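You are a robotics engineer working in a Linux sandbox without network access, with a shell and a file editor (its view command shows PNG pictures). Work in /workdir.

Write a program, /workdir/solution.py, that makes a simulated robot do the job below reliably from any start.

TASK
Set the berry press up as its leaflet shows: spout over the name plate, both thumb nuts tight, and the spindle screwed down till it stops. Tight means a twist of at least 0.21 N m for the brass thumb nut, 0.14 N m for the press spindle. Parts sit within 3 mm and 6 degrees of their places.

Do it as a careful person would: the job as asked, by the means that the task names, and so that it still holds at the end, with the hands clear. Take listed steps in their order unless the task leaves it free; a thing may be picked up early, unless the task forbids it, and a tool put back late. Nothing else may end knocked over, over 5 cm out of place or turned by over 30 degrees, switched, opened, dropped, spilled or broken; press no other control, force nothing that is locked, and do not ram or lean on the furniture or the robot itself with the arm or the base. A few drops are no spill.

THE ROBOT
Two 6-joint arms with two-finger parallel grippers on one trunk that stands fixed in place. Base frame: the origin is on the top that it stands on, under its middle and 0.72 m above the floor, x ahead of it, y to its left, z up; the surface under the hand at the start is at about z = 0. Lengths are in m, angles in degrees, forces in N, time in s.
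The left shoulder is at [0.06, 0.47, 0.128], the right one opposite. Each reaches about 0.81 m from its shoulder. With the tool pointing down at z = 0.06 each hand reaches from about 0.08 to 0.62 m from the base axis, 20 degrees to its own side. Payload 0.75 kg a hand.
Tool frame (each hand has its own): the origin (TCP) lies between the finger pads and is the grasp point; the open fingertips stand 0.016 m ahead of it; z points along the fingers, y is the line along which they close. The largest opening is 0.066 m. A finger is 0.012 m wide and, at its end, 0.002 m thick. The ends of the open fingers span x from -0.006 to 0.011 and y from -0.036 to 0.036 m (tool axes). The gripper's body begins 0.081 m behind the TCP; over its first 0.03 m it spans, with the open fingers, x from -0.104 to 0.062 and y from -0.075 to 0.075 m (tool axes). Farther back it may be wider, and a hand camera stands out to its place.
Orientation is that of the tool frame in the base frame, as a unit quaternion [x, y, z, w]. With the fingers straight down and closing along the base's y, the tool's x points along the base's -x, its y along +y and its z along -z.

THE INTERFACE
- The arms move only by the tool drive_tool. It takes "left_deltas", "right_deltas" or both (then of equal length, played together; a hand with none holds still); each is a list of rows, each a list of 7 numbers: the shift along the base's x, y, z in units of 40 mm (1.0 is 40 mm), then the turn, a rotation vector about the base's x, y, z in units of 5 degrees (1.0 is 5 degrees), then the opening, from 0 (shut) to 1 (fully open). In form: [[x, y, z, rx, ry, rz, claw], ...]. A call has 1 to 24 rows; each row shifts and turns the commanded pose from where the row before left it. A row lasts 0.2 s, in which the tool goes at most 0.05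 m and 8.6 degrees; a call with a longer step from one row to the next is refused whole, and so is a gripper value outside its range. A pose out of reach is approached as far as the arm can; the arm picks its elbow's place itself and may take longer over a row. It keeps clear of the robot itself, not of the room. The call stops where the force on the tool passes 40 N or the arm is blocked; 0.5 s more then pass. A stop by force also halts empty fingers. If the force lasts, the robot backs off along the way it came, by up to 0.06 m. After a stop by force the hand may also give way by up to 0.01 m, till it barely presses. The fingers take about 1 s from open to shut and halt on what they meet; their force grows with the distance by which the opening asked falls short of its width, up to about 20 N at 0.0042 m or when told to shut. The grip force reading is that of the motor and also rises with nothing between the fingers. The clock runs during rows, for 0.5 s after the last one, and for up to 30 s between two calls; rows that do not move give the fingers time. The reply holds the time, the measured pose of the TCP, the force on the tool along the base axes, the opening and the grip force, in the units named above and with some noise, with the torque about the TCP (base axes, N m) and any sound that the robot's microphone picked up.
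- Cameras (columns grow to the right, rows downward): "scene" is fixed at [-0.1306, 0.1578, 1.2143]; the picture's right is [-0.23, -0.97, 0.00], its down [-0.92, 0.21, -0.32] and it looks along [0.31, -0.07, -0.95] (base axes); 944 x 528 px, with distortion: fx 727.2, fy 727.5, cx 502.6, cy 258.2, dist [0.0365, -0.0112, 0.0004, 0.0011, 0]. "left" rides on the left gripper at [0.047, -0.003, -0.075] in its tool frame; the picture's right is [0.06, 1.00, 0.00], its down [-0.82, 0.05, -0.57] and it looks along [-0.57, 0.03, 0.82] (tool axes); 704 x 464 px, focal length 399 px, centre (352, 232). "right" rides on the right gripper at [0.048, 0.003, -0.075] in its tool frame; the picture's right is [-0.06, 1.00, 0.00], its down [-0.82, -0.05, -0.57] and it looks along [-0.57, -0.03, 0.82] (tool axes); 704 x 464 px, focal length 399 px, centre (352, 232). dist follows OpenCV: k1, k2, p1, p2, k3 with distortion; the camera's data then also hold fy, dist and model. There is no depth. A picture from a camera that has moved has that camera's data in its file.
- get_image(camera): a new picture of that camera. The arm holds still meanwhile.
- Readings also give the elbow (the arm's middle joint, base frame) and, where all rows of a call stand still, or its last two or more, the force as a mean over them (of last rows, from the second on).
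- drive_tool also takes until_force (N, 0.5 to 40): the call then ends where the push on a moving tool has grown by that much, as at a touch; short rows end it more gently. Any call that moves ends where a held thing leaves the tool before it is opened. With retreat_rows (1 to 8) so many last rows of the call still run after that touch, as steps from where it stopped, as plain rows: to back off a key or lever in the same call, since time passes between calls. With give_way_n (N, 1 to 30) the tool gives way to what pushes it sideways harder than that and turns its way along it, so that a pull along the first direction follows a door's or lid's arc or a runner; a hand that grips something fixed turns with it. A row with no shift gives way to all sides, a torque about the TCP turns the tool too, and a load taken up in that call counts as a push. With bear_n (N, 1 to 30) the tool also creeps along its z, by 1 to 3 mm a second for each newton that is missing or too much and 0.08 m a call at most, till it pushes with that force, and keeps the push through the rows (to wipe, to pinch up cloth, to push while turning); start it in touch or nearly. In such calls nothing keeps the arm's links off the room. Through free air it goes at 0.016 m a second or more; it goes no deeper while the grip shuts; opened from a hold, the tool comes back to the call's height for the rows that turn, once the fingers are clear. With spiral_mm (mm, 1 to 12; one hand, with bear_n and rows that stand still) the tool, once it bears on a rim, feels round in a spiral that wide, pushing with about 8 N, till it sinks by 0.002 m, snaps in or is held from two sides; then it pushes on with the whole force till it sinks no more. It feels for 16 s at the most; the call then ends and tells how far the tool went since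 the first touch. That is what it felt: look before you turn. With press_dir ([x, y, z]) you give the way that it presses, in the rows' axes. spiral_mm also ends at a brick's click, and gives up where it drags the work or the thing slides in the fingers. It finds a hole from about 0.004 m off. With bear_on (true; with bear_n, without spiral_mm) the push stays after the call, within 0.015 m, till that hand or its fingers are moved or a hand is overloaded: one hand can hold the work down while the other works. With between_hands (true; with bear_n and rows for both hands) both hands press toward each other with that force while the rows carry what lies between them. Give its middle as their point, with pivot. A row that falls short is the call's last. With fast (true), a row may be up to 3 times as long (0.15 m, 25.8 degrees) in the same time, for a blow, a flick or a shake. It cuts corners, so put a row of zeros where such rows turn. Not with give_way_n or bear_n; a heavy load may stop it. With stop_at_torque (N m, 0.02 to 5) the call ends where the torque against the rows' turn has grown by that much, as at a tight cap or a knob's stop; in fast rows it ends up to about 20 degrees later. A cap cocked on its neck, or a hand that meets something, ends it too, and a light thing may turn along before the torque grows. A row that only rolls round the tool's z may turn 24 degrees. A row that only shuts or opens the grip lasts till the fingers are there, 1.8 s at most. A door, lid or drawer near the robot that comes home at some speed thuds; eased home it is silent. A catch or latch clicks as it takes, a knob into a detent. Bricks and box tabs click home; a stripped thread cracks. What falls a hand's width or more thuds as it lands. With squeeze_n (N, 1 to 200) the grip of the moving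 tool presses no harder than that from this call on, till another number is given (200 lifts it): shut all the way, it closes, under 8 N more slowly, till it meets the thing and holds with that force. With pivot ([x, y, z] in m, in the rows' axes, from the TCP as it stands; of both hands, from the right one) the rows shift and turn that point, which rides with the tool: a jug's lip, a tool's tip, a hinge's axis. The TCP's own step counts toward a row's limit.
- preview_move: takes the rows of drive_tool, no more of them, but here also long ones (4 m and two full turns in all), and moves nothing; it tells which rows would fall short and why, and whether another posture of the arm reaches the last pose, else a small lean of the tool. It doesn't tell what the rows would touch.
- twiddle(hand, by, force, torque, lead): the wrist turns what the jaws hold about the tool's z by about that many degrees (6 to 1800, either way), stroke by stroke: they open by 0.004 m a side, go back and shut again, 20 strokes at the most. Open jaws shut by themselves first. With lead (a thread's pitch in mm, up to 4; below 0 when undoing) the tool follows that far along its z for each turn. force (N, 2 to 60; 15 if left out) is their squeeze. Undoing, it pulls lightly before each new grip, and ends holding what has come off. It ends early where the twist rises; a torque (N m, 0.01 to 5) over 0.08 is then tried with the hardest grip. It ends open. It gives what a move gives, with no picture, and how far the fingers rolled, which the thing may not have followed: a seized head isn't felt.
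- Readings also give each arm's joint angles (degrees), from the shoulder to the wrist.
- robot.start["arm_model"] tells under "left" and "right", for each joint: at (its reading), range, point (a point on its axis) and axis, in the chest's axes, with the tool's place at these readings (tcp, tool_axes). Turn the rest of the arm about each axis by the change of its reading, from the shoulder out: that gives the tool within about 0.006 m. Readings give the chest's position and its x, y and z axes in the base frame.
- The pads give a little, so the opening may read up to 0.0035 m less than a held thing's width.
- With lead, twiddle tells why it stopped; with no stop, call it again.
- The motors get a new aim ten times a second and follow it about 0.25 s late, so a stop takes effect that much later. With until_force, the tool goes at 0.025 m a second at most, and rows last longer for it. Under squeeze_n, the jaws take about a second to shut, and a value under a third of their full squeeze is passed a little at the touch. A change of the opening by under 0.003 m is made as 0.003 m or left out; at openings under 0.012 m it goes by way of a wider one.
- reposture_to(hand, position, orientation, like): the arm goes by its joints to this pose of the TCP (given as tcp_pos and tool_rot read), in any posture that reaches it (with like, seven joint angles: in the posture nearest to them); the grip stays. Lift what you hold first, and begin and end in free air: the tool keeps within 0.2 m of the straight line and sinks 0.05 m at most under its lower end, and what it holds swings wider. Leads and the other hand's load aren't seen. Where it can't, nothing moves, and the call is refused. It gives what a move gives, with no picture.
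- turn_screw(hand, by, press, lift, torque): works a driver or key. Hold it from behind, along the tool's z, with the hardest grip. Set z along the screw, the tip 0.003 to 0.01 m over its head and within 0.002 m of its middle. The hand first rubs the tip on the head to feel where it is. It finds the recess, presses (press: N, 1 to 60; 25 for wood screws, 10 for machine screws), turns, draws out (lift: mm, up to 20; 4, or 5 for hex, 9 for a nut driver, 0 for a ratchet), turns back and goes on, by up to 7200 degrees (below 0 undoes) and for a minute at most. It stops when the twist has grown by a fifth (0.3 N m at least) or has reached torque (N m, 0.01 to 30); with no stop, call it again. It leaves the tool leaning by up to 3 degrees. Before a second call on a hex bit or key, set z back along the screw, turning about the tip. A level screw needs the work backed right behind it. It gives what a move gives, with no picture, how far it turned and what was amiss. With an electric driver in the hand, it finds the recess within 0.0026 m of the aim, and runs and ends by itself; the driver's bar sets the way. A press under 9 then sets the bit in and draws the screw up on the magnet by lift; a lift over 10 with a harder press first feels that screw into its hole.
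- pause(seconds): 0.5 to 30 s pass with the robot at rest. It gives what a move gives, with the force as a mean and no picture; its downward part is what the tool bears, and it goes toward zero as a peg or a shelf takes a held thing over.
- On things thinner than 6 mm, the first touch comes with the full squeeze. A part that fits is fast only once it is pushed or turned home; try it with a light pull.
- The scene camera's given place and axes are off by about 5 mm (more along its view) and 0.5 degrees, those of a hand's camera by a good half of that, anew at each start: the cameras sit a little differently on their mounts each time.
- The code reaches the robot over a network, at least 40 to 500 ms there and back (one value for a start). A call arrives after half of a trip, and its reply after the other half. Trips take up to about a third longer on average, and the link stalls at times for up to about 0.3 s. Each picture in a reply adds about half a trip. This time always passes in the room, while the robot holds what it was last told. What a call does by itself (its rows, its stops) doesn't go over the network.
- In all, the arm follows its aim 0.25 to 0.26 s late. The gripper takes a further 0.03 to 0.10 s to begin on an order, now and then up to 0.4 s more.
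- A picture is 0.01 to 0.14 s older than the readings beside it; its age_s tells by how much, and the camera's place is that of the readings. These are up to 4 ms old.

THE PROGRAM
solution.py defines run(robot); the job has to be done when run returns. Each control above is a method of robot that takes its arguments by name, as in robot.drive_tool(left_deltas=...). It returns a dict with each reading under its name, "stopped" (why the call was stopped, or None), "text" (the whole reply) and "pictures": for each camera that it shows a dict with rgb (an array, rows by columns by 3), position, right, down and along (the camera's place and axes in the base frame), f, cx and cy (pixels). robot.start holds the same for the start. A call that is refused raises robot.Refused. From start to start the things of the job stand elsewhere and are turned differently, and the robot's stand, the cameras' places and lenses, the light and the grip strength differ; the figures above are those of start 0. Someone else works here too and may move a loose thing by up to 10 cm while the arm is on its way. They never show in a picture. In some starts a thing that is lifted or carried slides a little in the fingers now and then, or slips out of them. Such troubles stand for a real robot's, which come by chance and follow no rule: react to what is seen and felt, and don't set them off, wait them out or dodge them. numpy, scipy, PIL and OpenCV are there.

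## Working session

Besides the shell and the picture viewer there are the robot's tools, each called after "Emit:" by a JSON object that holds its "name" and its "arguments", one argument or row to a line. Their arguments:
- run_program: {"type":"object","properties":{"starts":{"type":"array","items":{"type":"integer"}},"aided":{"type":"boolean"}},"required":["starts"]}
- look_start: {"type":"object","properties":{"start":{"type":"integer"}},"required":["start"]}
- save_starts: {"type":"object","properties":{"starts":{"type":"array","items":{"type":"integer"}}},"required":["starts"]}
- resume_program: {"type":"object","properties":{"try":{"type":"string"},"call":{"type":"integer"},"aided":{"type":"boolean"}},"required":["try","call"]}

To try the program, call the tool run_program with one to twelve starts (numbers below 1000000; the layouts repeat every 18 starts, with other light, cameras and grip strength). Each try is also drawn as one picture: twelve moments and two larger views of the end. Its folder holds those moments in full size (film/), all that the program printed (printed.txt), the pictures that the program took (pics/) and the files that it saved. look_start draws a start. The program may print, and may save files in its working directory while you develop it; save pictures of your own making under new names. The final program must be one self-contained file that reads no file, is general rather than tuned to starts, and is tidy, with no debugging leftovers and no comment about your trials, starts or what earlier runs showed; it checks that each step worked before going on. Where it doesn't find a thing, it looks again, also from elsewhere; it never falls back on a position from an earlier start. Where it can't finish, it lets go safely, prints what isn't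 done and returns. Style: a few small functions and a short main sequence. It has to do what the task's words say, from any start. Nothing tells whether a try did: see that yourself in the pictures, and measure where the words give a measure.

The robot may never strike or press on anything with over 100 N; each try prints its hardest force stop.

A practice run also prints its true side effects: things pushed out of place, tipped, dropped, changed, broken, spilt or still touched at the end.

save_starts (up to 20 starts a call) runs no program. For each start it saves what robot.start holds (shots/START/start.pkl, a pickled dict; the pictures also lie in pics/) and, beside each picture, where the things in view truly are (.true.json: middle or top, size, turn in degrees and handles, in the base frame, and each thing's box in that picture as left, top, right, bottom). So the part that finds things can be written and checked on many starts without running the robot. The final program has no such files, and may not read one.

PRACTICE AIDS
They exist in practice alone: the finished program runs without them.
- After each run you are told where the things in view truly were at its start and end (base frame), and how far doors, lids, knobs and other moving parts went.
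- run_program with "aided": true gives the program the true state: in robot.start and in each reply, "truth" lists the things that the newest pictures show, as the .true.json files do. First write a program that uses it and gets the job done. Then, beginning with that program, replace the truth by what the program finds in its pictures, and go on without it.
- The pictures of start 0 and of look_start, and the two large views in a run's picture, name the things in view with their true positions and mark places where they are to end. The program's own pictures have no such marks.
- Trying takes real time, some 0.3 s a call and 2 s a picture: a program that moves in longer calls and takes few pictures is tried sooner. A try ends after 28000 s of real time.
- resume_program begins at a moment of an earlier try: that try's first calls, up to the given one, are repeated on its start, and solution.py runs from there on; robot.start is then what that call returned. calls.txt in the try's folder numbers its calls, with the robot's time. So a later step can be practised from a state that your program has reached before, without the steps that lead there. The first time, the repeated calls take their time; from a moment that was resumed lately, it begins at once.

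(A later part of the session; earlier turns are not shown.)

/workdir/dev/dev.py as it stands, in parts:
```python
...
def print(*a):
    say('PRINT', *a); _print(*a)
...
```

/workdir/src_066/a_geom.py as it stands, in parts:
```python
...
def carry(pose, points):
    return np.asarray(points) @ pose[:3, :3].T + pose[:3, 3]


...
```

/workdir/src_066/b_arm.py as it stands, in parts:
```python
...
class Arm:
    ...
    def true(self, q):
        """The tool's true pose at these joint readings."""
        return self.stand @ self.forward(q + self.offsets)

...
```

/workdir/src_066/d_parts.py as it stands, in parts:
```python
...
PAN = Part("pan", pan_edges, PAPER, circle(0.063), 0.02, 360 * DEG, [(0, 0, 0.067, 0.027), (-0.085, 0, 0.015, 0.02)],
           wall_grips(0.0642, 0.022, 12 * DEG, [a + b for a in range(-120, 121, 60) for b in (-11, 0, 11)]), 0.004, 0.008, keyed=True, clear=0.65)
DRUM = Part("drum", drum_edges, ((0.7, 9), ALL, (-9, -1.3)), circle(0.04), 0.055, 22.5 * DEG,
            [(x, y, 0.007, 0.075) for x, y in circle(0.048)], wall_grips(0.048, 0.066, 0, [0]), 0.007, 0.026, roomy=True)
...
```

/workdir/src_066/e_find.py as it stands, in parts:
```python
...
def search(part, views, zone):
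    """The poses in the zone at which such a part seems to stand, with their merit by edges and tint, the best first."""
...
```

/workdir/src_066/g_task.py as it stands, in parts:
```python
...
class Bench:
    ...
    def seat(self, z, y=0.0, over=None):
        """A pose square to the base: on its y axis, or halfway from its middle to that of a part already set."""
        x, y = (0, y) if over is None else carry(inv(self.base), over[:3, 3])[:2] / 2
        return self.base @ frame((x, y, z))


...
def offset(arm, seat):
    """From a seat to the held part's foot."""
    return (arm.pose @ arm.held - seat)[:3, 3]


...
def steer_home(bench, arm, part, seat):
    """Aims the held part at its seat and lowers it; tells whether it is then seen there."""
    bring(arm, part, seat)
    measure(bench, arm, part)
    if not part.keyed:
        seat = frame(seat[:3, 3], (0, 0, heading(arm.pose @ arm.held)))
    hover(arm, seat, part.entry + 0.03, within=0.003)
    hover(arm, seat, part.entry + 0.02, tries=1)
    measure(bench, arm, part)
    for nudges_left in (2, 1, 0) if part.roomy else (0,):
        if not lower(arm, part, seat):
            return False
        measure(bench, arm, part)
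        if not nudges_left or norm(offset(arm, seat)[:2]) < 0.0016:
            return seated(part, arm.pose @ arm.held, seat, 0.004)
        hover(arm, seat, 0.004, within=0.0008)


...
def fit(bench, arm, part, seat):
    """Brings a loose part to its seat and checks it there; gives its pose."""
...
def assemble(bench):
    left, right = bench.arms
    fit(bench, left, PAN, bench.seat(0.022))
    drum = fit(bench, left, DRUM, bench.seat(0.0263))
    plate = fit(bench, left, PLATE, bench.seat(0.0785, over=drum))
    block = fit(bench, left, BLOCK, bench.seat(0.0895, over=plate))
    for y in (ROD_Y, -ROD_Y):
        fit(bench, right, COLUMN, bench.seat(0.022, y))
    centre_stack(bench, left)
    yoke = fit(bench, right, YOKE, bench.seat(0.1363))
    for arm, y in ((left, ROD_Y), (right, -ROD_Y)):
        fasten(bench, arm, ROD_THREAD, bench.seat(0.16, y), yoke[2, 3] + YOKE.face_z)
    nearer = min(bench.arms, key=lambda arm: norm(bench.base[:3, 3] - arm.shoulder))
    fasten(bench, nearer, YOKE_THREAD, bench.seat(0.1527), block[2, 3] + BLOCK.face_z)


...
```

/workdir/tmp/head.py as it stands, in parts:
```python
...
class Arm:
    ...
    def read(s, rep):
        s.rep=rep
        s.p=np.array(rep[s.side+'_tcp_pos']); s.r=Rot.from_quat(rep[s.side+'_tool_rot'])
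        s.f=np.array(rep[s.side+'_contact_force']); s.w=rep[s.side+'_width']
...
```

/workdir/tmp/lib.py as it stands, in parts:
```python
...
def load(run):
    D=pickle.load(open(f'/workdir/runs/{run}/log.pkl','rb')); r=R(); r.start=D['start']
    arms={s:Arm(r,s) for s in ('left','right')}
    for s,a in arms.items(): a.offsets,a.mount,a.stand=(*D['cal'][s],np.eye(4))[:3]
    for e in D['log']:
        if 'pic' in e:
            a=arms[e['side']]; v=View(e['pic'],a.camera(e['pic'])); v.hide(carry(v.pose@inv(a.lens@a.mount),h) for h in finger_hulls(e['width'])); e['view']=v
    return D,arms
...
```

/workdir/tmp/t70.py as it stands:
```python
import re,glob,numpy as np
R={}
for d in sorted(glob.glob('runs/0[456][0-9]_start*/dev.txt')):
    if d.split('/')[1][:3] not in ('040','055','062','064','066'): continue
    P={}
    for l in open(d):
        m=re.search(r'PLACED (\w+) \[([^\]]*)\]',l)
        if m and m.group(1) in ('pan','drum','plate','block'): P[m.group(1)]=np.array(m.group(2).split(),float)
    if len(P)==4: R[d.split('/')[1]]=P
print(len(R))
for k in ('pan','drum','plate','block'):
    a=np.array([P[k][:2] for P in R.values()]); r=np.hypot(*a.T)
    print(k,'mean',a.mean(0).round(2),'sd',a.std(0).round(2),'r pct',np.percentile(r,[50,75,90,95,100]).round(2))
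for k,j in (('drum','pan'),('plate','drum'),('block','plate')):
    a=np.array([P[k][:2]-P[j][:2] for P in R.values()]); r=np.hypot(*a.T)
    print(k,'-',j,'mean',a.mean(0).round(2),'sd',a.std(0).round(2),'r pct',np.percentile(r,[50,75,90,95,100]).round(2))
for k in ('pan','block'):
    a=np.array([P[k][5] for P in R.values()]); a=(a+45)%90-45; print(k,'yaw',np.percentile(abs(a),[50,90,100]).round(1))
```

```bash
cd /workdir && cat dev/dev.py dev/full.py; sed -n 1,60p runs/066_start121/dev.txt | cut -c1-170
```

```text
# ------------------------------------------------ dev harness
import pickle, sys, time
np.set_printoptions(precision=1, suppress=True, linewidth=200)
LOG = []; CALLS = []
OUT = open('dev.txt', 'w')
class Spy:
    def __init__(self, robot, n=0):
        self.robot, self.start, self.n, self.clock, self.truth = robot, robot.start, n, 0, None
    def __getattr__(self, name):
        f = getattr(self.robot, name)
        if not callable(f) or name == 'Refused': return f
        def call(**kw):
            self.n += 1
            r = f(**kw); self.clock = r.get('clock', self.clock)
            CALLS.append((self.n, name, kw, {k: v for k, v in r.items() if k != 'pictures'}))
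            if 'truth' in r: self.truth = r['truth']
            if r.get('stopped'): say('STOP', name, r['stopped'][:110])
            if 'heard' in r['text'] or 'sound' in r['text']: say('SOUND', [l for l in r['text'].splitlines() if 'heard' in l or 'sound' in l])
            return r
        return call
SPY = [None]
_print = print
def say(*a):
    _print(f'[{SPY[0].n} {SPY[0].clock:.0f}s]', *a, file=OUT, flush=True)
def print(*a):
    say('PRINT', *a); _print(*a)
def mm(pose):
    t = twist(pose); return np.r_[t[:3] * 1e3, t[3:] / DEG]
def spy_on(name, show):
    f = globals()[name]
    def g(*a, **k):
        r = f(*a, **k); show(r, *a, **k); return r
    globals()[name] = g
FILES = itertools.count()
def flush():
    def pack(p): return dict(p, rgb=cv2.imencode('.png', p['rgb'])[1]) if p['rgb'].ndim == 3 else p
    pickle.dump([dict(e, views=[(pack(p), a, m) for p, a, m in e['views']]) for e in LOG], open(f'log{next(FILES):03d}.pkl', 'wb')); LOG.clear()
def keep(tag, part, views, pose, **kw):
    if len(LOG) >= 4: flush()
    LOG.append(dict(tag=tag, n=SPY[0].n, part=part, pose=pose, views=[(v.picture, v.pose.copy(), np.packbits(np.isnan(v.rgb[..., 0]))) for v in views], **kw))
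NAMES = {p.edges: p.name for p in (PAN, DRUM, PLATE, BLOCK, COLUMN, YOKE, NUT, SPINDLE)}
NAMES[upturned_nut_edges] = NAMES[rolled_nut_edges] = 'nut'; NAMES[cube_edges] = 'block'
PARTS = {p.name: p for p in (PAN, DRUM, PLATE, BLOCK, COLUMN, YOKE, NUT, SPINDLE)}
def _refine(r, edges, views, pose, about, spread, reach=0.005, base=None):
    if base is not None: keep('gauge', NAMES.get(edges), views, r, base=base, about=about)
spy_on('refine', _refine)
def _locate(r, edges, views, guesses, spread, about=None):
    if spread is UPRIGHT or spread is ON_THREAD: keep('pre', NAMES[edges], views, r[0]); say('pre-grasp', mm(inv(guesses[0]) @ r[0]), round(r[1], 2))
spy_on('locate', _locate)
spy_on('calibrate', lambda r, arms, *a: say('calib', None if r is None else mm(r), [a.offsets / DEG for a in arms]))
def _search(r, part, views, zone):
    if not LOG or LOG[-1]['tag'] != 'survey' or LOG[-1]['n'] != SPY[0].n: keep('survey', part.name, views, np.eye(4), found={})
    LOG[-1]['found'][part.name] = r
spy_on('search', _search)
spy_on('survey', lambda r, *a: say('survey', *[f"{k}:" + ','.join('(%.0f %.0f %.2f)' % (*q[:2, 3] * 1e3, c) for q, c in v[:3]) for k, v in LOG[-1]['found'].items()]))
def _standing(r, part, views, pose, reach):
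    if len(views) == 1: keep('close', part.name, views, r[0]); say('close', mm(inv(pose) @ r[0]), round(r[1], 2))
spy_on('standing', _standing)
spy_on('plan', lambda r, arm, part, *a: say('plan', part.name, round(r[0], 2), 'tilt', round(180 - tilt(r[1]) / DEG), 'yaws', round(heading(r[2] @ r[1]) / DEG), round(heading(r[3] @ r[1]) / DEG)))
spy_on('gauge', lambda r, bench, arm, part, guesses, *a: say('gauge', part.name, 'moved', mm(inv(guesses[0]) @ r[0]), 'at', mm(inv(bench.base) @ r[0]), round(r[1], 2)))
def checkpoint(bench, **extra):
    state = dict(base=bench.base, placed=[(p.name, q) for p, q in bench.placed], loose=[[p.name for p in bench.loose[a]] for a in bench.arms],
                 arms=[{k: v for k, v in a.__dict__.items() if k not in ('robot', 'other')} for a in bench.arms], n=SPY[0].n, extra=extra)
    pickle.dump(state, open(f'state{SPY[0].n}.pkl', 'wb'))
def begin(robot, path=None):
    if path is None:
        SPY[0] = Spy(robot); return Bench(SPY[0]), {}
    state = pickle.load(open(path, 'rb')); SPY[0] = Spy(robot, state['n'])
    bench = Bench.__new__(Bench); bench.robot = SPY[0]; bench.untightened = [NUT, NUT, SPINDLE]
    bench.left, bench.right = bench.arms = Arm.__new__(Arm), Arm.__new__(Arm)
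    bench.left.other, bench.right.other = bench.right, bench.left
    for a, d in zip(bench.arms, state['arms']):
        d.pop('play', 0); a.__dict__.update(d); a.robot = SPY[0]
        if 'command' not in d: a.bias = np.zeros(6); a.restate()
    bench.base = state['base']; bench.placed = [(PARTS[n], q) for n, q in state['placed']]
    bench.loose = {a: [PARTS[n] for n in l] for a, l in zip(bench.arms, state['loose'])}
    return bench, state['extra']
def finish():
    import resource; say('MEM', resource.getrusage(0).ru_maxrss // 1024)
    flush(); pickle.dump(CALLS, open('calls.pkl', 'wb'))
def _lower(arm, part, seat, lower=lower):
    trace = []; step = arm.step
    def traced(*a, **k):
        r = step(*a, **k); trace.append('(%.1f %.1f %.1f)' % tuple(offset(arm, seat) * 1e3)); return r
    arm.step = traced
    try: return lower(arm, part, seat)
    finally:
        del arm.step; say('lower', ' '.join(trace))
lower = _lower
spy_on('pick', lambda r, arm, *a: say('gripped', arm.width))
def truth(name=''):
    return [(t['centre'], t['yaw'], t['tilt']) for t in SPY[0].truth or [] if name in t['name'] and norm(np.subtract(t['centre'][:2], (.24, -.01))) < .15]
spy_on('fit', lambda r, bench, arm, part, *a: (say('PLACED', part.name, mm(inv(bench.base) @ r), truth(part.name)), checkpoint(bench)))
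spy_on('stand_on_rim', lambda r, *a: say('RIM', mm(r)))
spy_on('centre_stack', lambda r, *a: say('CENTRED', truth('drum'), truth('plate'), truth('block')))
spy_on('tighten', lambda r, arm: say('tighten', r, [c[3][arm.side + '_moment'][2] for c in CALLS[-20:] if len(c[2].get(arm.side + '_deltas', ())) == 4], 'grip', arm.reply[arm.side + '_gripper_force']))
spy_on('regrip', lambda r, arm, part, goal: OUT.write('  regrip %s %.1f' % (arm.miss(goal) * 1e3, arm.width * 1e3)))
spy_on('fasten', lambda r, bench, arm, thread, *a: (say('SCREWED', truth(thread.part.name)), checkpoint(bench)))
spy_on('find_base', lambda r, bench: checkpoint(bench))
def _turn(arm, thread, pose, last_z, f=turn_home):
    n = len(CALLS)
    try: return f(arm, thread, pose, last_z)
    finally:
        R = [c[3] for c in CALLS[n:] if arm.side + '_width' in c[3]]
        say('TURNED', round(sum(b[arm.side + '_joint angles'][6] - a[arm.side + '_joint angles'][6] for a, b in zip(R, R[1:]) if min(a[arm.side + '_gripper_force'], b[arm.side + '_gripper_force']) > 15)))
turn_home = _turn
_run = run
def run(robot):
    SPY[0] = Spy(robot)
    try: _run(SPY[0]); say('END')
    finally: finish()
[39 69s] calib [267.7  18.3   0.    0.    0.   -6.8] [array([ 0.3, -0.3, -0. , -1.7, -1. , -2. ]), array([ 0.2, -0.4,  0.5, -1.7, -0.2,  1.2])]
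[48 88s] survey pan:(275 223 0.99),(583 580 0.42),(522 350 0.41) drum:(279 450 0.94) plate:(416 375 1.03),(404 146 0.38) block:(408 127 0.84),(511 595 0.50),(472 295 0.48
[51 103s] close [ 0.3 -0.8 -1.5  0.   0.   0.4] 0.9
[51 103s] plan pan 1.35 tilt 19 yaws -64 -86
[54 107s] pre-grasp [ 0.7 -0.7 -1.1 -0.2  0.1 -0.6] 0.8
[59 114s] gripped 0.0025
[69 130s] gauge pan moved [ 2.7  1.8 -3.1  1.3 -4.   0.8] at [  4.8   2.2 188.4   1.7  -3.8   1.3] 0.91
[76 141s] gauge pan moved [-0.5 -0.2  0.2 -0.1  0.1 -0.3] at [ 0.   0.6 49.7 -0.2 -0.2 -0.3] 0.94
[82 148s] lower (-0.4 0.8 19.2) (-0.3 2.1 12.2) (0.1 0.2 8.5) (-0.3 -1.0 4.6) (1.3 0.2 0.7)
[87 154s] gauge pan moved [ 0.1  0.4  0.6  0.3 -0.3 -0.1] at [ 1.7  1.  23.2  0.2 -0.5 -0.1] 0.96
[98 168s] gauge pan moved [ 1.4  0.8  0.5  0.3 -0.6 -0.1] at [ 1.4  0.8 22.5  0.3 -0.6 -0.1] 0.95
[101 179s] PLACED pan [ 1.4  0.8 22.5  0.3 -0.6 -0.1] []
[110 191s] survey drum:(279 450 0.93) plate:(416 375 1.02),(564 278 0.57),(403 146 0.36) block:(408 127 0.86),(474 297 0.48),(490 462 0.45)
[113 198s] close [-0.2 -0.   0.3 -0.  -0.   0. ] 0.77
[113 198s] plan drum 0.1 tilt 15 yaws -7 -74
[116 202s] pre-grasp [-0.3  0.  -0.4  0.1  0.1  0.1] 0.76
[120 208s] gripped 0.007
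[130 225s] gauge drum moved [-0.1  0.7  1.2  0.1 -0.7 -1.2] at [   4.4    4.4  196.8   -0.3   -0.  -158.1] 0.82
[137 237s] gauge drum moved [ 0.2  0.8 -0.6  0.3 -0.1 -0.9] at [  -0.1   -1.4   71.9   -0.3   -0.5 -159. ] 0.8
[146 248s] lower (0.4 0.3 35.9) (-0.0 -0.6 30.9) (0.8 -0.2 27.4) (0.5 0.1 23.4) (-0.7 0.2 18.8) (-0.7 0.2 13.9) (0.3 0.0 7.0) (-2.2 -0.0 2.0)
[151 254s] gauge drum moved [ 0.1  0.2  0.2  0.2 -0.4 -0.6] at [  -2.4   -0.3   28.3   -0.9   -0.2 -158.2] 0.76
[156 261s] lower 
[161 267s] gauge drum moved [-0.3  0.2 -0.1  0.2  0.3 -0.1] at [   0.7    1.4   28.3    0.7    0.3 -158.4] 0.77
[172 282s] gauge drum moved [-0.7 -0.6 -0.3  0.3 -0.  -0.9] at [   0.4    0.8   26.     0.    -0.4 -158.4] 0.8
[175 292s] PLACED drum [   0.4    0.8   26.     0.    -0.4 -158.4] []
[184 305s] survey plate:(416 375 1.03),(564 278 0.58),(403 146 0.34) block:(408 127 0.85),(473 291 0.49),(489 461 0.46)
[187 312s] close [-0.3  0.6  0.4 -0.  -0.  -0. ] 0.87
[187 312s] plan plate 0.43 tilt 15 yaws -15 -52
[190 316s] pre-grasp [-0.2 -0.  -0.6  0.2 -0.2  0. ] 0.79
[194 322s] gripped 0.0203
[204 339s] gauge plate moved [ 0.3  0.2  2.5 -0.4  0.1  0. ] at [ -1.3   1.2 192.5  -0.1   0.6 -44.8] 0.71
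[212 350s] gauge plate moved [ 0.4 -0.5 -0.6  0.3 -0.  -0. ] at [ -0.8   1.5 124.6   0.6   0.  -45.2] 0.74
[222 362s] lower (0.2 0.8 36.7) (0.6 -1.4 31.4) (1.7 1.2 26.0) (-0.6 -0.3 23.6) (-1.1 -0.4 19.0) (2.1 0.4 15.5) (0.7 0.8 9.7) (0.6 0.2 2.8) (0.6 -0.1 -0.4)
[227 368s] gauge plate moved [ 0.2  0.4  0.3  0.8 -0.   0.1] at [  1.9   0.8  78.3   0.7  -0.4 -44.9] 0.61
[238 382s] gauge plate moved [ 0.6  1.7 -0.1  1.5  0.1  0.4] at [  1.8   1.2  78.4   1.4  -0.5 -44.6] 0.68
[241 391s] PLACED plate [  1.8   1.2  78.4   1.4  -0.5 -44.6] []
[250 404s] survey block:(408 127 0.85),(511 595 0.49),(474 300 0.48)
[253 412s] close [ 1.1 -0.3 -1.7 -0.  -0.  -0.2] 0.89
[253 412s] plan block 0.86 tilt 15 yaws -6 -7
[256 416s] pre-grasp [ 0.6 -0.  -1.3 -0.1 -0.3  0. ] 0.88
[260 422s] gripped 0.0413
[270 438s] gauge block moved [-1.5 -0.4  3.1  0.3  0.3 -0.1] at [  0.3  -0.8 201.8   0.2   0.3   0.1] 0.8
[277 447s] gauge block moved [ 0.6  0.3 -0.6 -0.   0.1  0.1] at [ -0.2   0.6 134.1  -0.2  -0.   -0.3] 0.88
[287 459s] lower (0.7 -1.3 39.1) (0.7 0.2 32.5) (-0.9 -0.1 28.0) (0.0 0.3 23.0) (0.7 -0.3 19.5) (0.7 0.9 15.6) (-0.4 -0.4 9.6) (0.7 -0.4 3.1) (0.3 0.1 -0.6)
[292 465s] gauge block moved [-0.4  0.5  0.3 -0.2 -0.3  0. ] at [ 0.9  1.1 89.2 -0.2 -0.5 -0.1] 0.9
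[303 478s] gauge block moved [ 0.5  1.  -0.2  1.2 -0.1  0.3] at [ 1.5  1.6 89.3  1.2 -0.1  0.3] 0.86
[306 488s] PLACED block [ 1.5  1.6 89.3  1.2 -0.1  0.3] []
[315 500s] survey column:(337 -248 0.86),(331 -308 0.83),(350 -237 0.39) yoke:(154 -246 1.08),(114 -353 0.53),(195 -135 0.34) nut:(246 -264 1.06),(209 -108 1.00),(157 -24
[318 509s] close [-0.7 -0.6 -0.5  0.   0.1  0. ] 0.9
[318 509s] plan column 2.25 tilt 45 yaws -30 38
[321 515s] pre-grasp [-1.  -0.9  0.7 -0.1  0.1  0. ] 0.83
[325 521s] gripped 0.0187
[335 538s] gauge column moved [ 0.7  0.4  2.6  0.  -0.3 -0. ] at [ -0.3  89.2 195.    0.3  -0.2  44.9] 0.92
[342 547s] gauge column moved [ 0.1 -0.4 -0.5 -0.1  0.2  0. ] at [  1.4  88.7 190.4  -0.2  -0.2  44.9] 0.9
[360 568s] lower (0.1 -0.8 157.4) (-0.3 -0.9 152.6) (-0.5 0.4 149.6) (1.0 0.0 143.2) (-0.7 -0.7 139.4) (-1.1 0.2 136.8) (-0.2 -0.5 128.8) (-0.4 -0.8 118.8) (0.2 -0.3 104.
[365 574s] gauge column moved [0.3 0.6 0.3 0.  0.2 0. ] at [-1.  88.3 22.4 -0.2  0.2 45.2] 0.92
[376 588s] gauge column moved [-0.3  0.7  0.3 -0.   0.3 -0. ] at [-0.7 88.2 22.3 -0.1  0.3 45. ] 0.86
[379 597s] PLACED column [-0.7 88.2 22.3 -0.1  0.3 45. ] []
[388 610s] survey column:(331 -309 0.86),(353 -234 0.48),(317 -337 0.32) yoke:(154 -246 1.07),(114 -353 0.53),(197 -131 0.34) nut:(245 -265 1.08),(209 -108 1.03),(156 -24
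[391 619s] close [-1.4 -0.6 -0.2  0.   0.1  0. ] 0.91
```

```bash
cd /workdir && ls shots/200/pics 2>/dev/null; python3 -c "
import json,glob
f=sorted(glob.glob('shots/200/pics/*scene.true.json'))
d=json.load(open(f[0])); print(json.dumps(d)[:1500])"; cat src/f_plan.py
```

```text
000_left.json
000_left.png
000_left.true.json
000_right.json
000_right.png
000_right.true.json
000_scene.json
000_scene.png
000_scene.true.json
{"time_s": 0.0, "things": [{"name": "juice pan", "centre": [0.177, 0.124, 0.013], "size": [0.134, 0.165, 0.027], "yaw": -126.0, "tilt": 0, "foot_top_z": [0.0, 0.027], "box": [367, 262, 462, 325]}, {"name": "slatted press drum", "centre": [0.302, 0.39, 0.038], "size": [0.105, 0.105, 0.075], "yaw": -73.0, "tilt": 0, "foot_top_z": [0.0, 0.075], "box": [322, 165, 381, 226]}, {"name": "pressing plate", "centre": [0.444, 0.274, 0.018], "size": [0.087, 0.087, 0.036], "yaw": -105.0, "tilt": 0, "foot_top_z": [0.0, 0.036], "box": [423, 178, 465, 207]}, {"name": "pressure block", "centre": [0.413, 0.131, 0.02], "size": [0.042, 0.042, 0.04], "yaw": -51.0, "tilt": 0, "foot_top_z": [0.0, 0.04], "box": [482, 204, 503, 236]}, {"name": "red yoke", "centre": [0.113, -0.181, 0.012], "size": [0.208, 0.03, 0.024], "yaw": -118.0, "tilt": 0, "foot_top_z": [0.0, 0.024], "box": [505, 351, 593, 470]}, {"name": "oak column", "centre": [0.32, -0.255, 0.082], "size": [0.02, 0.02, 0.112], "yaw": -97.0, "tilt": 0, "foot_top_z": [0.026, 0.138], "box": [647, 279, 671, 337]}, {"name": "oak column", "centre": [0.313, -0.315, 0.082], "size": [0.02, 0.02, 0.112], "yaw": -97.0, "tilt": 0, "foot_top_z": [0.026, 0.138], "box": [680, 298, 708, 357]}, {"name": "press spindle", "centre": [0.303, -0.399, 0.047], "size": [0.051, 0.051, 0.086], "yaw": -97.0, "tilt": 0, "foot_top_z": [0.004, 0.09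], "box": [727, 342, 765, 387]}, {"name": "brass thumb nut", "centre": [0.214, -0.257, 0.008], "size": [0.03, 0.03, 0.015], "yaw
# ---------------------------------------------------------------- planning
# Obstacles are posts: upright cylinders given as x, y, radius, top.

TRAVEL = 0.215  # an empty hand at this height passes over the press
CARRY = ROD_TOP + 0.025  # so does a part with its foot at this height
MAST, TABLE = (0, 0, 0.04, 1.2), (0, 0, 2, 0)


def posts_at(pose, posts):
    posts = np.array(posts, float)
    return np.c_[carry(pose, posts[:, :3] * (1, 1, 0))[:, :2], posts[:, 2], posts[:, 3] + pose[2, 3]]


def leaflet_posts(views):
    """Posts that rise steeply from the border of each large white area."""
    white = cv2.morphologyEx(np.uint8(likeness(views, 0, PAPER) > 0.5), cv2.MORPH_OPEN, np.ones((7, 7)))
    sheets = np.zeros_like(white)
    for contour in cv2.findContours(white, cv2.RETR_EXTERNAL, cv2.CHAIN_APPROX_SIMPLE)[0]:
        if cv2.contourArea(contour) * CELL ** 2 > 0.025:
            cv2.fillConvexPoly(sheets, cv2.convexHull(contour), 1)
    depth = cv2.distanceTransform(sheets, cv2.DIST_L2, 5)[::8, ::8] * CELL
    near = (depth > 0) & (depth < 0.08)
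    return np.c_[GRID[::8, ::8][near], np.full(near.sum(), 0.005), np.minimum(4.5 * depth[near], 0.27)]


def hand_balls(pose, width):
    """Balls that cover a hand at this pose: x, y, z, radius."""
    finger = np.array([(0.003, 0.001, 0.012, 0.005), (0.002, 0.002, 0, 0.007), (0.001, 0.004, -0.016, 0.011),
                       (0, 0.008, -0.036, 0.017), (0, 0.018, -0.062, 0.026)]) + (0, width / 2, 0, 0)
    side = np.r_[finger, [(0, 0.055, -0.098, 0.026)]]
    body = [(0.047, 0, -0.088, 0.03), (-0.05, 0, -0.115, 0.032), (-0.08, 0, -0.115, 0.028),
            (0, 0, -0.11, 0.035), (0, 0, -0.155, 0.04), (0, 0, -0.2, 0.045)]
    balls = np.r_[side, side * (1, -1, 1, 1), body]
    return np.c_[carry(pose, balls[:, :3]), balls[:, 3]]


def hands_apart(pose, other):
    """The gap between an open hand at this pose and the other arm's hand."""
    a, b = hand_balls(pose, OPENING)[:, None], hand_balls(other.pose, other.width)
    return (norm(a[..., :3] - b[:, :3], axis=-1) - a[..., 3] - b[:, 3]).min()


def gaps(balls, posts):
    """How far each ball is from the nearest post."""
    aside = norm(balls[:, None, :2] - posts[:, :2], axis=-1) - posts[:, 2]
    above = balls[:, 2:3] - posts[:, 3]
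    return np.where((aside > 0) & (above > 0), np.hypot(aside, above), np.maximum(aside, above)).min(1) - balls[:, 3]


def strain(arm, pose):
    """Grows steeply as the joints near their limits or the ends of the fingers' rail near the shoulder."""
    q = arm.joints(inv(arm.stand) @ pose)
    room = np.minimum(q - arm.offsets - JOINT_LOW, JOINT_HIGH - q + arm.offsets)
    rail = norm(carry(pose, corners([0], (-0.075, 0.075), [-0.098])) - arm.shoulder, axis=1) - 0.12
    return np.exp(-np.maximum(np.r_[room / (4 * DEG), rail / 0.008], -4.3)).sum() + 1e3 * norm(arm.stand @ arm.forward(q) - pose)


def risk(arm, pose, width, posts):
    """Grows steeply as hand or forearm near a post."""
    q = arm.aim(pose)
    elbow, wrist = carry(frame(arm.shoulder, (0, 0, q[0])) @ frame(turn=(0, q[1], 0)), (0, 0, arm.links[0])), carry(pose, (0, 0, -0.2))
    forearm = np.c_[np.linspace(wrist, elbow, 7)[1:], np.full(6, 0.035)]
    return np.exp(-np.maximum(gaps(np.r_[hand_balls(pose, width), forearm], posts), -0.03) / 0.006).sum()


def best_turn(arm, part, pose, grip, width, posts):
    """Among the turns that leave the part looking the same, the one best to reach: its cost and the part's pose."""
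    options = []
    for yaw in np.arange(0, 2 * np.pi - 1e-6, part.period):
        hand = pose @ spin(yaw) @ grip
        cost = strain(arm, hand) + strain(arm, raised(hand, max(CARRY - pose[2, 3], 0.01)))
        cost += 0.03 * wrap(heading(hand) - arm.azimuth(hand[:3, 3])) ** 2
        options.append((cost + (risk(arm, hand, width, posts) if cost < 20 else 1e3), pose @ spin(yaw)))
    return min(options, key=lambda option: option[0])


def free_spot(arm, posts):
    """A frame on the table with room for the hand to lean far over both ways along its x."""
    spots = [frame((*arm.shoulder[:2], 0), (0, 0, arm.inward * swing * DEG)) @ frame((reach, 0, 0), (0, 0, yaw * DEG))
             for swing in range(40, 91, 10) for reach in (0.26, 0.3, 0.34) for yaw in (-110, -90, -70, -50, 50, 70, 90, 110)]
    leans = np.array([pinch((0, 0, 0.012), lean) for lean in (-43, 43)])
    return min((spot for spot in spots if norm(spot[:2, 3] - MAST[:2]) > 0.2),
               key=lambda spot: sum(strain(arm, hand) + risk(arm, hand, OPENING, posts) for hand in spot @ leans))


def plan(arm, part, pose, seat, posts):
    """The grip that suits both places best, with the part's pose and its seat turned to go with it."""
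    options = []
    for rank, grip in enumerate(part.grips):
        (picking, at), (placing, home) = (best_turn(arm, part, p, grip, part.width + 0.016, posts) for p in (pose, seat))
        options.append((picking + placing + 0.6 * rank / len(part.grips), grip, at, home))
    return min(options, key=lambda option: option[0])
```

```bash
cd /workdir && cat > tmp/t71.py <<'E'
import re,glob,numpy as np,collections
S=collections.defaultdict(list)
for d in sorted(glob.glob('runs/0[456][0-9]_start*/dev.txt')):
    if d.split('/')[1][:3] not in ('040','055','062','064','066'): continue
    seq=[];prev=None;P={}
    for l in open(d):
        m=re.search(r'gauge (\w+) moved \[[^\]]*\] at \[([^\]]*)\]',l)
        if m: seq.append((prev,m.group(1),np.array(m.group(2).split(),float)))
        prev=l.split()[2] if len(l.split())>2 else None
        if 'gripped' in l: seq.append(('G',None,None))
        m=re.search(r'PLACED (\w+) \[([^\]]*)\]',l)
        if m:
            k=m.group(1); P[k]=np.array(m.group(2).split(),float)
            if k in ('pan','drum','plate','block'):
                seat=np.zeros(2) if k in('pan','drum') else P['drum' if k=='plate' else 'plate'][:2]/2
                S[k].append((d.split('/')[1],[('G' if a=='G' else round(float(np.hypot(*(v[:2]-seat))),1)) for a,n,v in seq if a in('lower','G')],round(float(np.hypot(*(P[k][:2]-seat))),1),P[k][:2]-[v for a,n,v in seq if a=='lower'][-1][:2]))
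            seq=[]
for k,L in S.items():
    sh=np.array([e[3] for e in L]); print(k,'release shift mean',sh.mean(0).round(2),'sd',sh.std(0).round(2))
    print('  ',' | '.join(' '.join(map(str,e[1][1:]))+'>'+str(e[2]) for e in L))
E
python3 tmp/t71.py
```

```text
pan release shift mean [-0.21 -0.03] sd [0.78 0.56]
   0.8>1.1 | 0.9>1.6 | 1.3>1.8 | G 1.3>1.5 | 1.0>1.0 | 1.4>1.1 | 1.1>1.0 | 1.0>1.1 | 1.1>0.9 | 0.5>1.9 | 1.3>1.2 | 1.5>1.6 | 1.7>1.9 | 2.2>1.8 | 2.2>1.2 | 0.9>1.8 | 0.7>1.7 | 1.9>1.3 | 2.1>1.8 | 1.5>1.4 | 2.6>2.0 | 2.2>1.8 | 1.3>0.8 | 0.2>0.3 | 0.9>1.1 | 1.2>2.1 | 1.9>1.8 | 2.3>1.7 | 3.2>0.9 | 1.9>1.1 | 1.1>1.5 | 1.9>1.6 | 1.3>1.1 | 1.8>1.5 | 1.3>1.7 | 1.1>1.2 | 1.1>1.4 | 0.5>0.7 | 1.4>1.7 | 0.4>0.5 | 1.4>0.9 | 0.7>0.9 | 1.5>0.8 | 1.3>1.1 | 0.9>1.1 | 1.2>1.8 | 0.4>0.3 | 0.7>1.0 | 0.8>0.9 | 2.0>1.6 | 2.0>1.3 | 0.8>0.6 | 0.6>1.6 | 0.6>0.5 | 1.9>1.8 | 1.4>0.9 | 1.3>0.6 | 0.5>2.1 | 0.8>1.4
drum release shift mean [-0.13  0.06] sd [0.45 0.29]
   0.7>0.4 | 0.5>0.6 | 1.9 1.4>1.4 | 0.9>1.2 | 1.7 0.9>0.8 | G 0.5>0.7 | 1.2>1.4 | 2.0 1.6>1.3 | 0.5>0.6 | 0.6>0.6 | 1.1>1.0 | 6.9 34.6 13.9 1.8>0.4 | 0.3>0.2 | 0.7>0.7 | 1.3>1.1 | 1.6 1.1>0.9 | 0.9>0.3 | 1.8 1.4>1.6 | 1.3>0.7 | 0.1>0.5 | 0.9>1.2 | 2.0 1.7 1.3>1.1 | G 0.4>0.7 | 0.9>1.0 | 1.0>1.1 | 0.7>1.0 | 1.7 2.2 2.2>1.8 | 1.6 1.5 G 0.7>0.4 | 2.3 2.0 0.9>0.7 | 1.5>1.0 | 0.5>1.0 | 0.8>0.9 | 2.5 1.8 1.1>1.1 | 2.2 0.4>0.6 | 1.1>0.8 | 1.3 G 1.5>1.6 | 1.9 2.8 2.1 G 0.8>0.6 | 1.5>1.1 | 1.0>1.5 | 1.2>1.7 | 1.0>0.8 | 0.9>0.7 | 1.6 1.4>1.2 | 0.4>1.0 | 2.0 3.8 1.1>1.1 | 1.7 1.2>1.0 | 1.4>1.1 | 1.1>0.6 | 3.3 1.8 1.8>1.4 | 2.4 1.6>0.9 | 1.3>0.8 | 0.5>1.1 | 1.9 1.0>0.8 | 1.0>0.8 | 1.2>0.9 | 0.6>0.5 | 1.0>0.8 | 2.0 2.0 1.5 G 1.1>0.8 | 0.8>0.4
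plate release shift mean [ 0.07 -0.34] sd [0.49 0.8 ]
   0.6>0.9 | 1.9>1.9 | 1.3>0.6 | 0.4>0.4 | 0.8>0.3 | 6.2 7.0 1.4>1.4 | 0.9>0.9 | 1.5>1.9 | 0.1>0.1 | 1.3>0.9 | 2.2>1.3 | 1.7>1.0 | 2.0>1.5 | 1.1>0.6 | 0.4>0.3 | 0.9>0.9 | 1.8>1.0 | 1.4>0.8 | 0.5>1.0 | 6.3 1.8>0.2 | 0.4>0.3 | 0.2>0.9 | 1.0 1.4>0.9 | 1.9 2.2>0.8 | 0.3>1.2 | 0.8>0.5 | 6.7 1.8>1.0 | 1.0>0.5 | 1.9>1.9 | 2.0>2.0 | 0.5>1.5 | 0.5>0.8 | 0.4 1.3>1.0 | 1.6>1.0 | 1.2>1.2 | 2.5>0.9 | 1.0>1.8 | 1.5>0.6 | 1.4>0.9 | 7.4 1.5>0.4 | 0.8>0.4 | 1.0>0.9 | 2.2>1.5 | G 2.5>1.6 | 0.2>1.0 | 0.6>1.3 | 0.5>0.5 | 2.4>1.2 | 1.7>1.8 | 1.7>1.6 | 1.8>1.1 | 2.0>1.4 | 0.2 1.8>0.6 | 1.6>0.7 | 2.2 G 0.9>1.4 | 0.9>0.3 | 1.3>0.8 | 1.4>0.4
block release shift mean [0.1  0.19] sd [0.32 0.41]
   1.3>1.0 | 1.2>0.3 | 1.0>1.5 | 1.4>1.3 | 0.9>1.1 | 1.6 1.3>0.9 | 1.4>1.2 | 1.5>1.0 | 0.7>1.3 | 1.9 0.9>1.0 | 1.3>1.3 | 0.9>1.4 | 0.7>0.6 | 0.8>0.8 | 0.2>0.6 | 0.5>0.4 | 1.4>1.6 | 1.4>1.6 | 1.0>0.6 | 1.1>1.2 | 0.7>0.8 | 0.3>0.9 | 0.6>1.0 | 0.5>0.7 | 0.6>0.3 | 0.9>0.3 | 2.0 1.1>0.2 | 1.0>0.9 | 0.4>0.6 | 0.9>1.2 | 0.6>1.6 | 1.3>1.3 | 1.5>1.4 | 2.0 1.2>1.3 | 1.3>1.6 | 0.8>0.5 | 0.7>0.9 | 1.0>0.9 | 0.9>0.8 | 2.2 0.8>0.8 | 1.1>1.2 | 1.2>1.3 | 0.9>0.7 | 1.3 G 1.2>1.7 | 2.0 1.6 1.3>1.5 | 1.2>1.0 | 0.7>1.1 | 0.5>1.2 | 0.5>0.5 | 1.0>0.8 | 0.9>1.4 | 1.4>1.3 | 0.7>0.6 | 2.3 0.9>1.3 | 1.0>0.9 | 0.2>0.3 | 1.4>1.7
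```

```bash
cd /workdir && cat >> tmp/t70.py <<'E'
rng=np.random.default_rng(0)
L=list(R.values())
for f in (0,.2,.33,.5):
    out=[]
    for _ in range(40000):
        P=L[rng.integers(len(L))]; a=rng.uniform(0,6.3); pan=np.hypot(*L[rng.integers(len(L))]['pan'][:2])*np.array([np.cos(a),np.sin(a)])
        n=lambda:rng.normal(0,.25,2)
        d=P['drum'][:2]+f*pan+n(); p=P['plate'][:2]+.8*f*pan+n(); b=P['block'][:2]+.4*f*pan+n(); pan=pan+n()
        out.append([np.hypot(*v)>3 for v in (d,p,b,d-pan,p-d,b-p)])
    print(f,(np.mean(out,0)*100).round(2))
E
python3 tmp/t70.py | tail -4
```

```text
0 [0.   0.11 0.   3.92 0.03 0.05]
0.2 [0.   0.26 0.02 1.33 0.01 0.03]
0.33 [0.   0.48 0.03 0.6  0.01 0.04]
0.5 [0.03 0.95 0.06 0.14 0.04 0.08]
```

```bash
cd /workdir && sed -E 's/  regrip \[[^]]*\] [0-9.]+//g; s/ +/ /g' runs/066_start127/dev.txt | grep -E "tighten|TURNED|gauge nut|PLACED yoke|SOUND" | sed -E 's/0\.([0-9]+),/\1/g' | cut -c1-170
```

```text
[588 828s] PLACED yoke [ -0.1 -0.6 135.8 -0. -0.9 -0.3] []
[621 875s] gauge nut moved [-0.4 0.3 1.4 -0.6 -0.5 0.8] at [ -1.5 88.5 187.7 -0.4 -0.3 61.1] 0.9
[628 883s] gauge nut moved [-0.3 -0.1 0.6 0. -0.1 -0. ] at [ 0.8 88. 192.7 0.4 0.1 61.1] 0.87
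[639 895s] gauge nut moved [-0.1 -0. -0.7 -0.1 0.1 -0.2] at [ -0.1 88.4 161.1 0.3 0.1 61.1] 0.89
[650 909s] gauge nut moved [ 0.4 -0.1 -0.6 -0.3 0.2 1.1] at [ 0.3 88.3 159.4 -0.4 0. 61.1] 0.88
[736 1087s] tighten 0.31 [21 19 14 13 15 14 12 15 21 19 22 23 29 31 29 3 28 28 27 0.27] grip 28.0
[763 1124s] tighten 0.33 [25 25 21 19 21 17 12 17 13 09 04 12 14 19 23 21 24 26 32 0.33] grip 27.6
[763 1124s] TURNED -2213
[774 1138s] gauge nut moved [ -0.4 -0. 0.6 -1.4 0.9 -11.1] at [ -0.4 88. 152.4 -1.4 1. -18.6] 0.82
[811 1196s] gauge nut moved [ 0.1 0.4 2. -0.3 0.9 -0.5] at [ 0.8 -91.4 194.8 -0.9 0.9 59.4] 0.93
[818 1204s] gauge nut moved [ 0. -0.8 -1. 0.1 -0.1 -0.7] at [ 1.4 -87.7 187.7 0.1 -0.1 58.6] 0.93
[830 1217s] gauge nut moved [-0.1 0.3 0.5 0.3 0.9 -0.3] at [ -0.3 -88.1 159.6 -0.4 1.1 59.2] 0.88
[841 1231s] gauge nut moved [ 0. 0.1 -0.3 1.4 0.7 -0.7] at [ -0.1 -87.9 159.7 0.9 1.3 59.3] 0.88
[926 1401s] tighten 0.33 [27 25 25 25 23 19 17 17 13 18 13 11 16 21 21 24 3 27 3 0.33] grip 27.9
[956 1442s] tighten 0.34 [28 28 23 26 24 24 21 17 18 18 14 08 13 22 25 24 25 29 29 0.34] grip 28.2
[956 1442s] TURNED 2227
[968 1458s] gauge nut moved [ 0.6 -0.1 0.8 -0.3 -1. -5. ] at [ 0.6 -88.2 152.6 -0.4 -0.9 -12.4] 0.84
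[1103 1681s] tighten 0.45 [16 13 14 14 18 2 25 26 24 24 26 31 32 31 3 28 31 0.45] grip 27.3
[1108 1687s] tighten 0.63 [14 18 2 25 26 24 24 26 31 32 31 3 28 31 45 23 0.63] grip 28.1
[1108 1687s] TURNED -1452
```

```bash
cd /workdir && python3 - <<'E'
import re
p='src/g_task.py'; s=open(p).read()
s=s.replace('''on its y axis, or halfway from its middle to that of a part already set."""
        x, y = (0, y) if over is None else carry(inv(self.base), over[:3, 3])[:2] / 2''','''on its y axis, or between its middle and that of a part already set."""
        x, y = (0, y) if over is None else 0.4 * carry(inv(self.base), over[:3, 3])[:2]''')
s=s.replace('''    for nudges_left in (2, 1, 0) if part.roomy else (0,):''','''    for within in (0.0012, 0.0014, 0.0016, np.inf) if part.roomy else (np.inf,):''')
s=s.replace('''        if not nudges_left or norm(offset(arm, seat)[:2]) < 0.0016:''','''        if norm(offset(arm, seat)[:2]) < within:''')
s=s.replace('''    fit(bench, left, PAN, bench.seat(0.022))
    drum = fit(bench, left, DRUM, bench.seat(0.0263))''','''    pan = fit(bench, left, PAN, bench.seat(0.022))
    drum = fit(bench, left, DRUM, bench.seat(0.0263, over=pan))''')
open(p,'w').write(s)
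E
diff src/g_task.py src_066/g_task.py; ./build.sh dev/dev.py dev/full.py; df -h /workdir | tail -1
```

```text
30,31c30,31
<         """A pose square to the base: on its y axis, or between its middle and that of a part already set."""
<         x, y = (0, y) if over is None else 0.4 * carry(inv(self.base), over[:3, 3])[:2]
---
>         """A pose square to the base: on its y axis, or halfway from its middle to that of a part already set."""
>         x, y = (0, y) if over is None else carry(inv(self.base), over[:3, 3])[:2] / 2
245c245
<     for within in (0.0012, 0.0014, 0.0016, np.inf) if part.roomy else (np.inf,):
---
>     for nudges_left in (2, 1, 0) if part.roomy else (0,):
249c249
<         if norm(offset(arm, seat)[:2]) < within:
---
>         if not nudges_left or norm(offset(arm, seat)[:2]) < 0.0016:
432,433c432,433
<     pan = fit(bench, left, PAN, bench.seat(0.022))
<     drum = fit(bench, left, DRUM, bench.seat(0.0263, over=pan))
---
>     fit(bench, left, PAN, bench.seat(0.022))
>     drum = fit(bench, left, DRUM, bench.seat(0.0263))
built 1500
/dev/vda        252G   24G   59G  29% /
```

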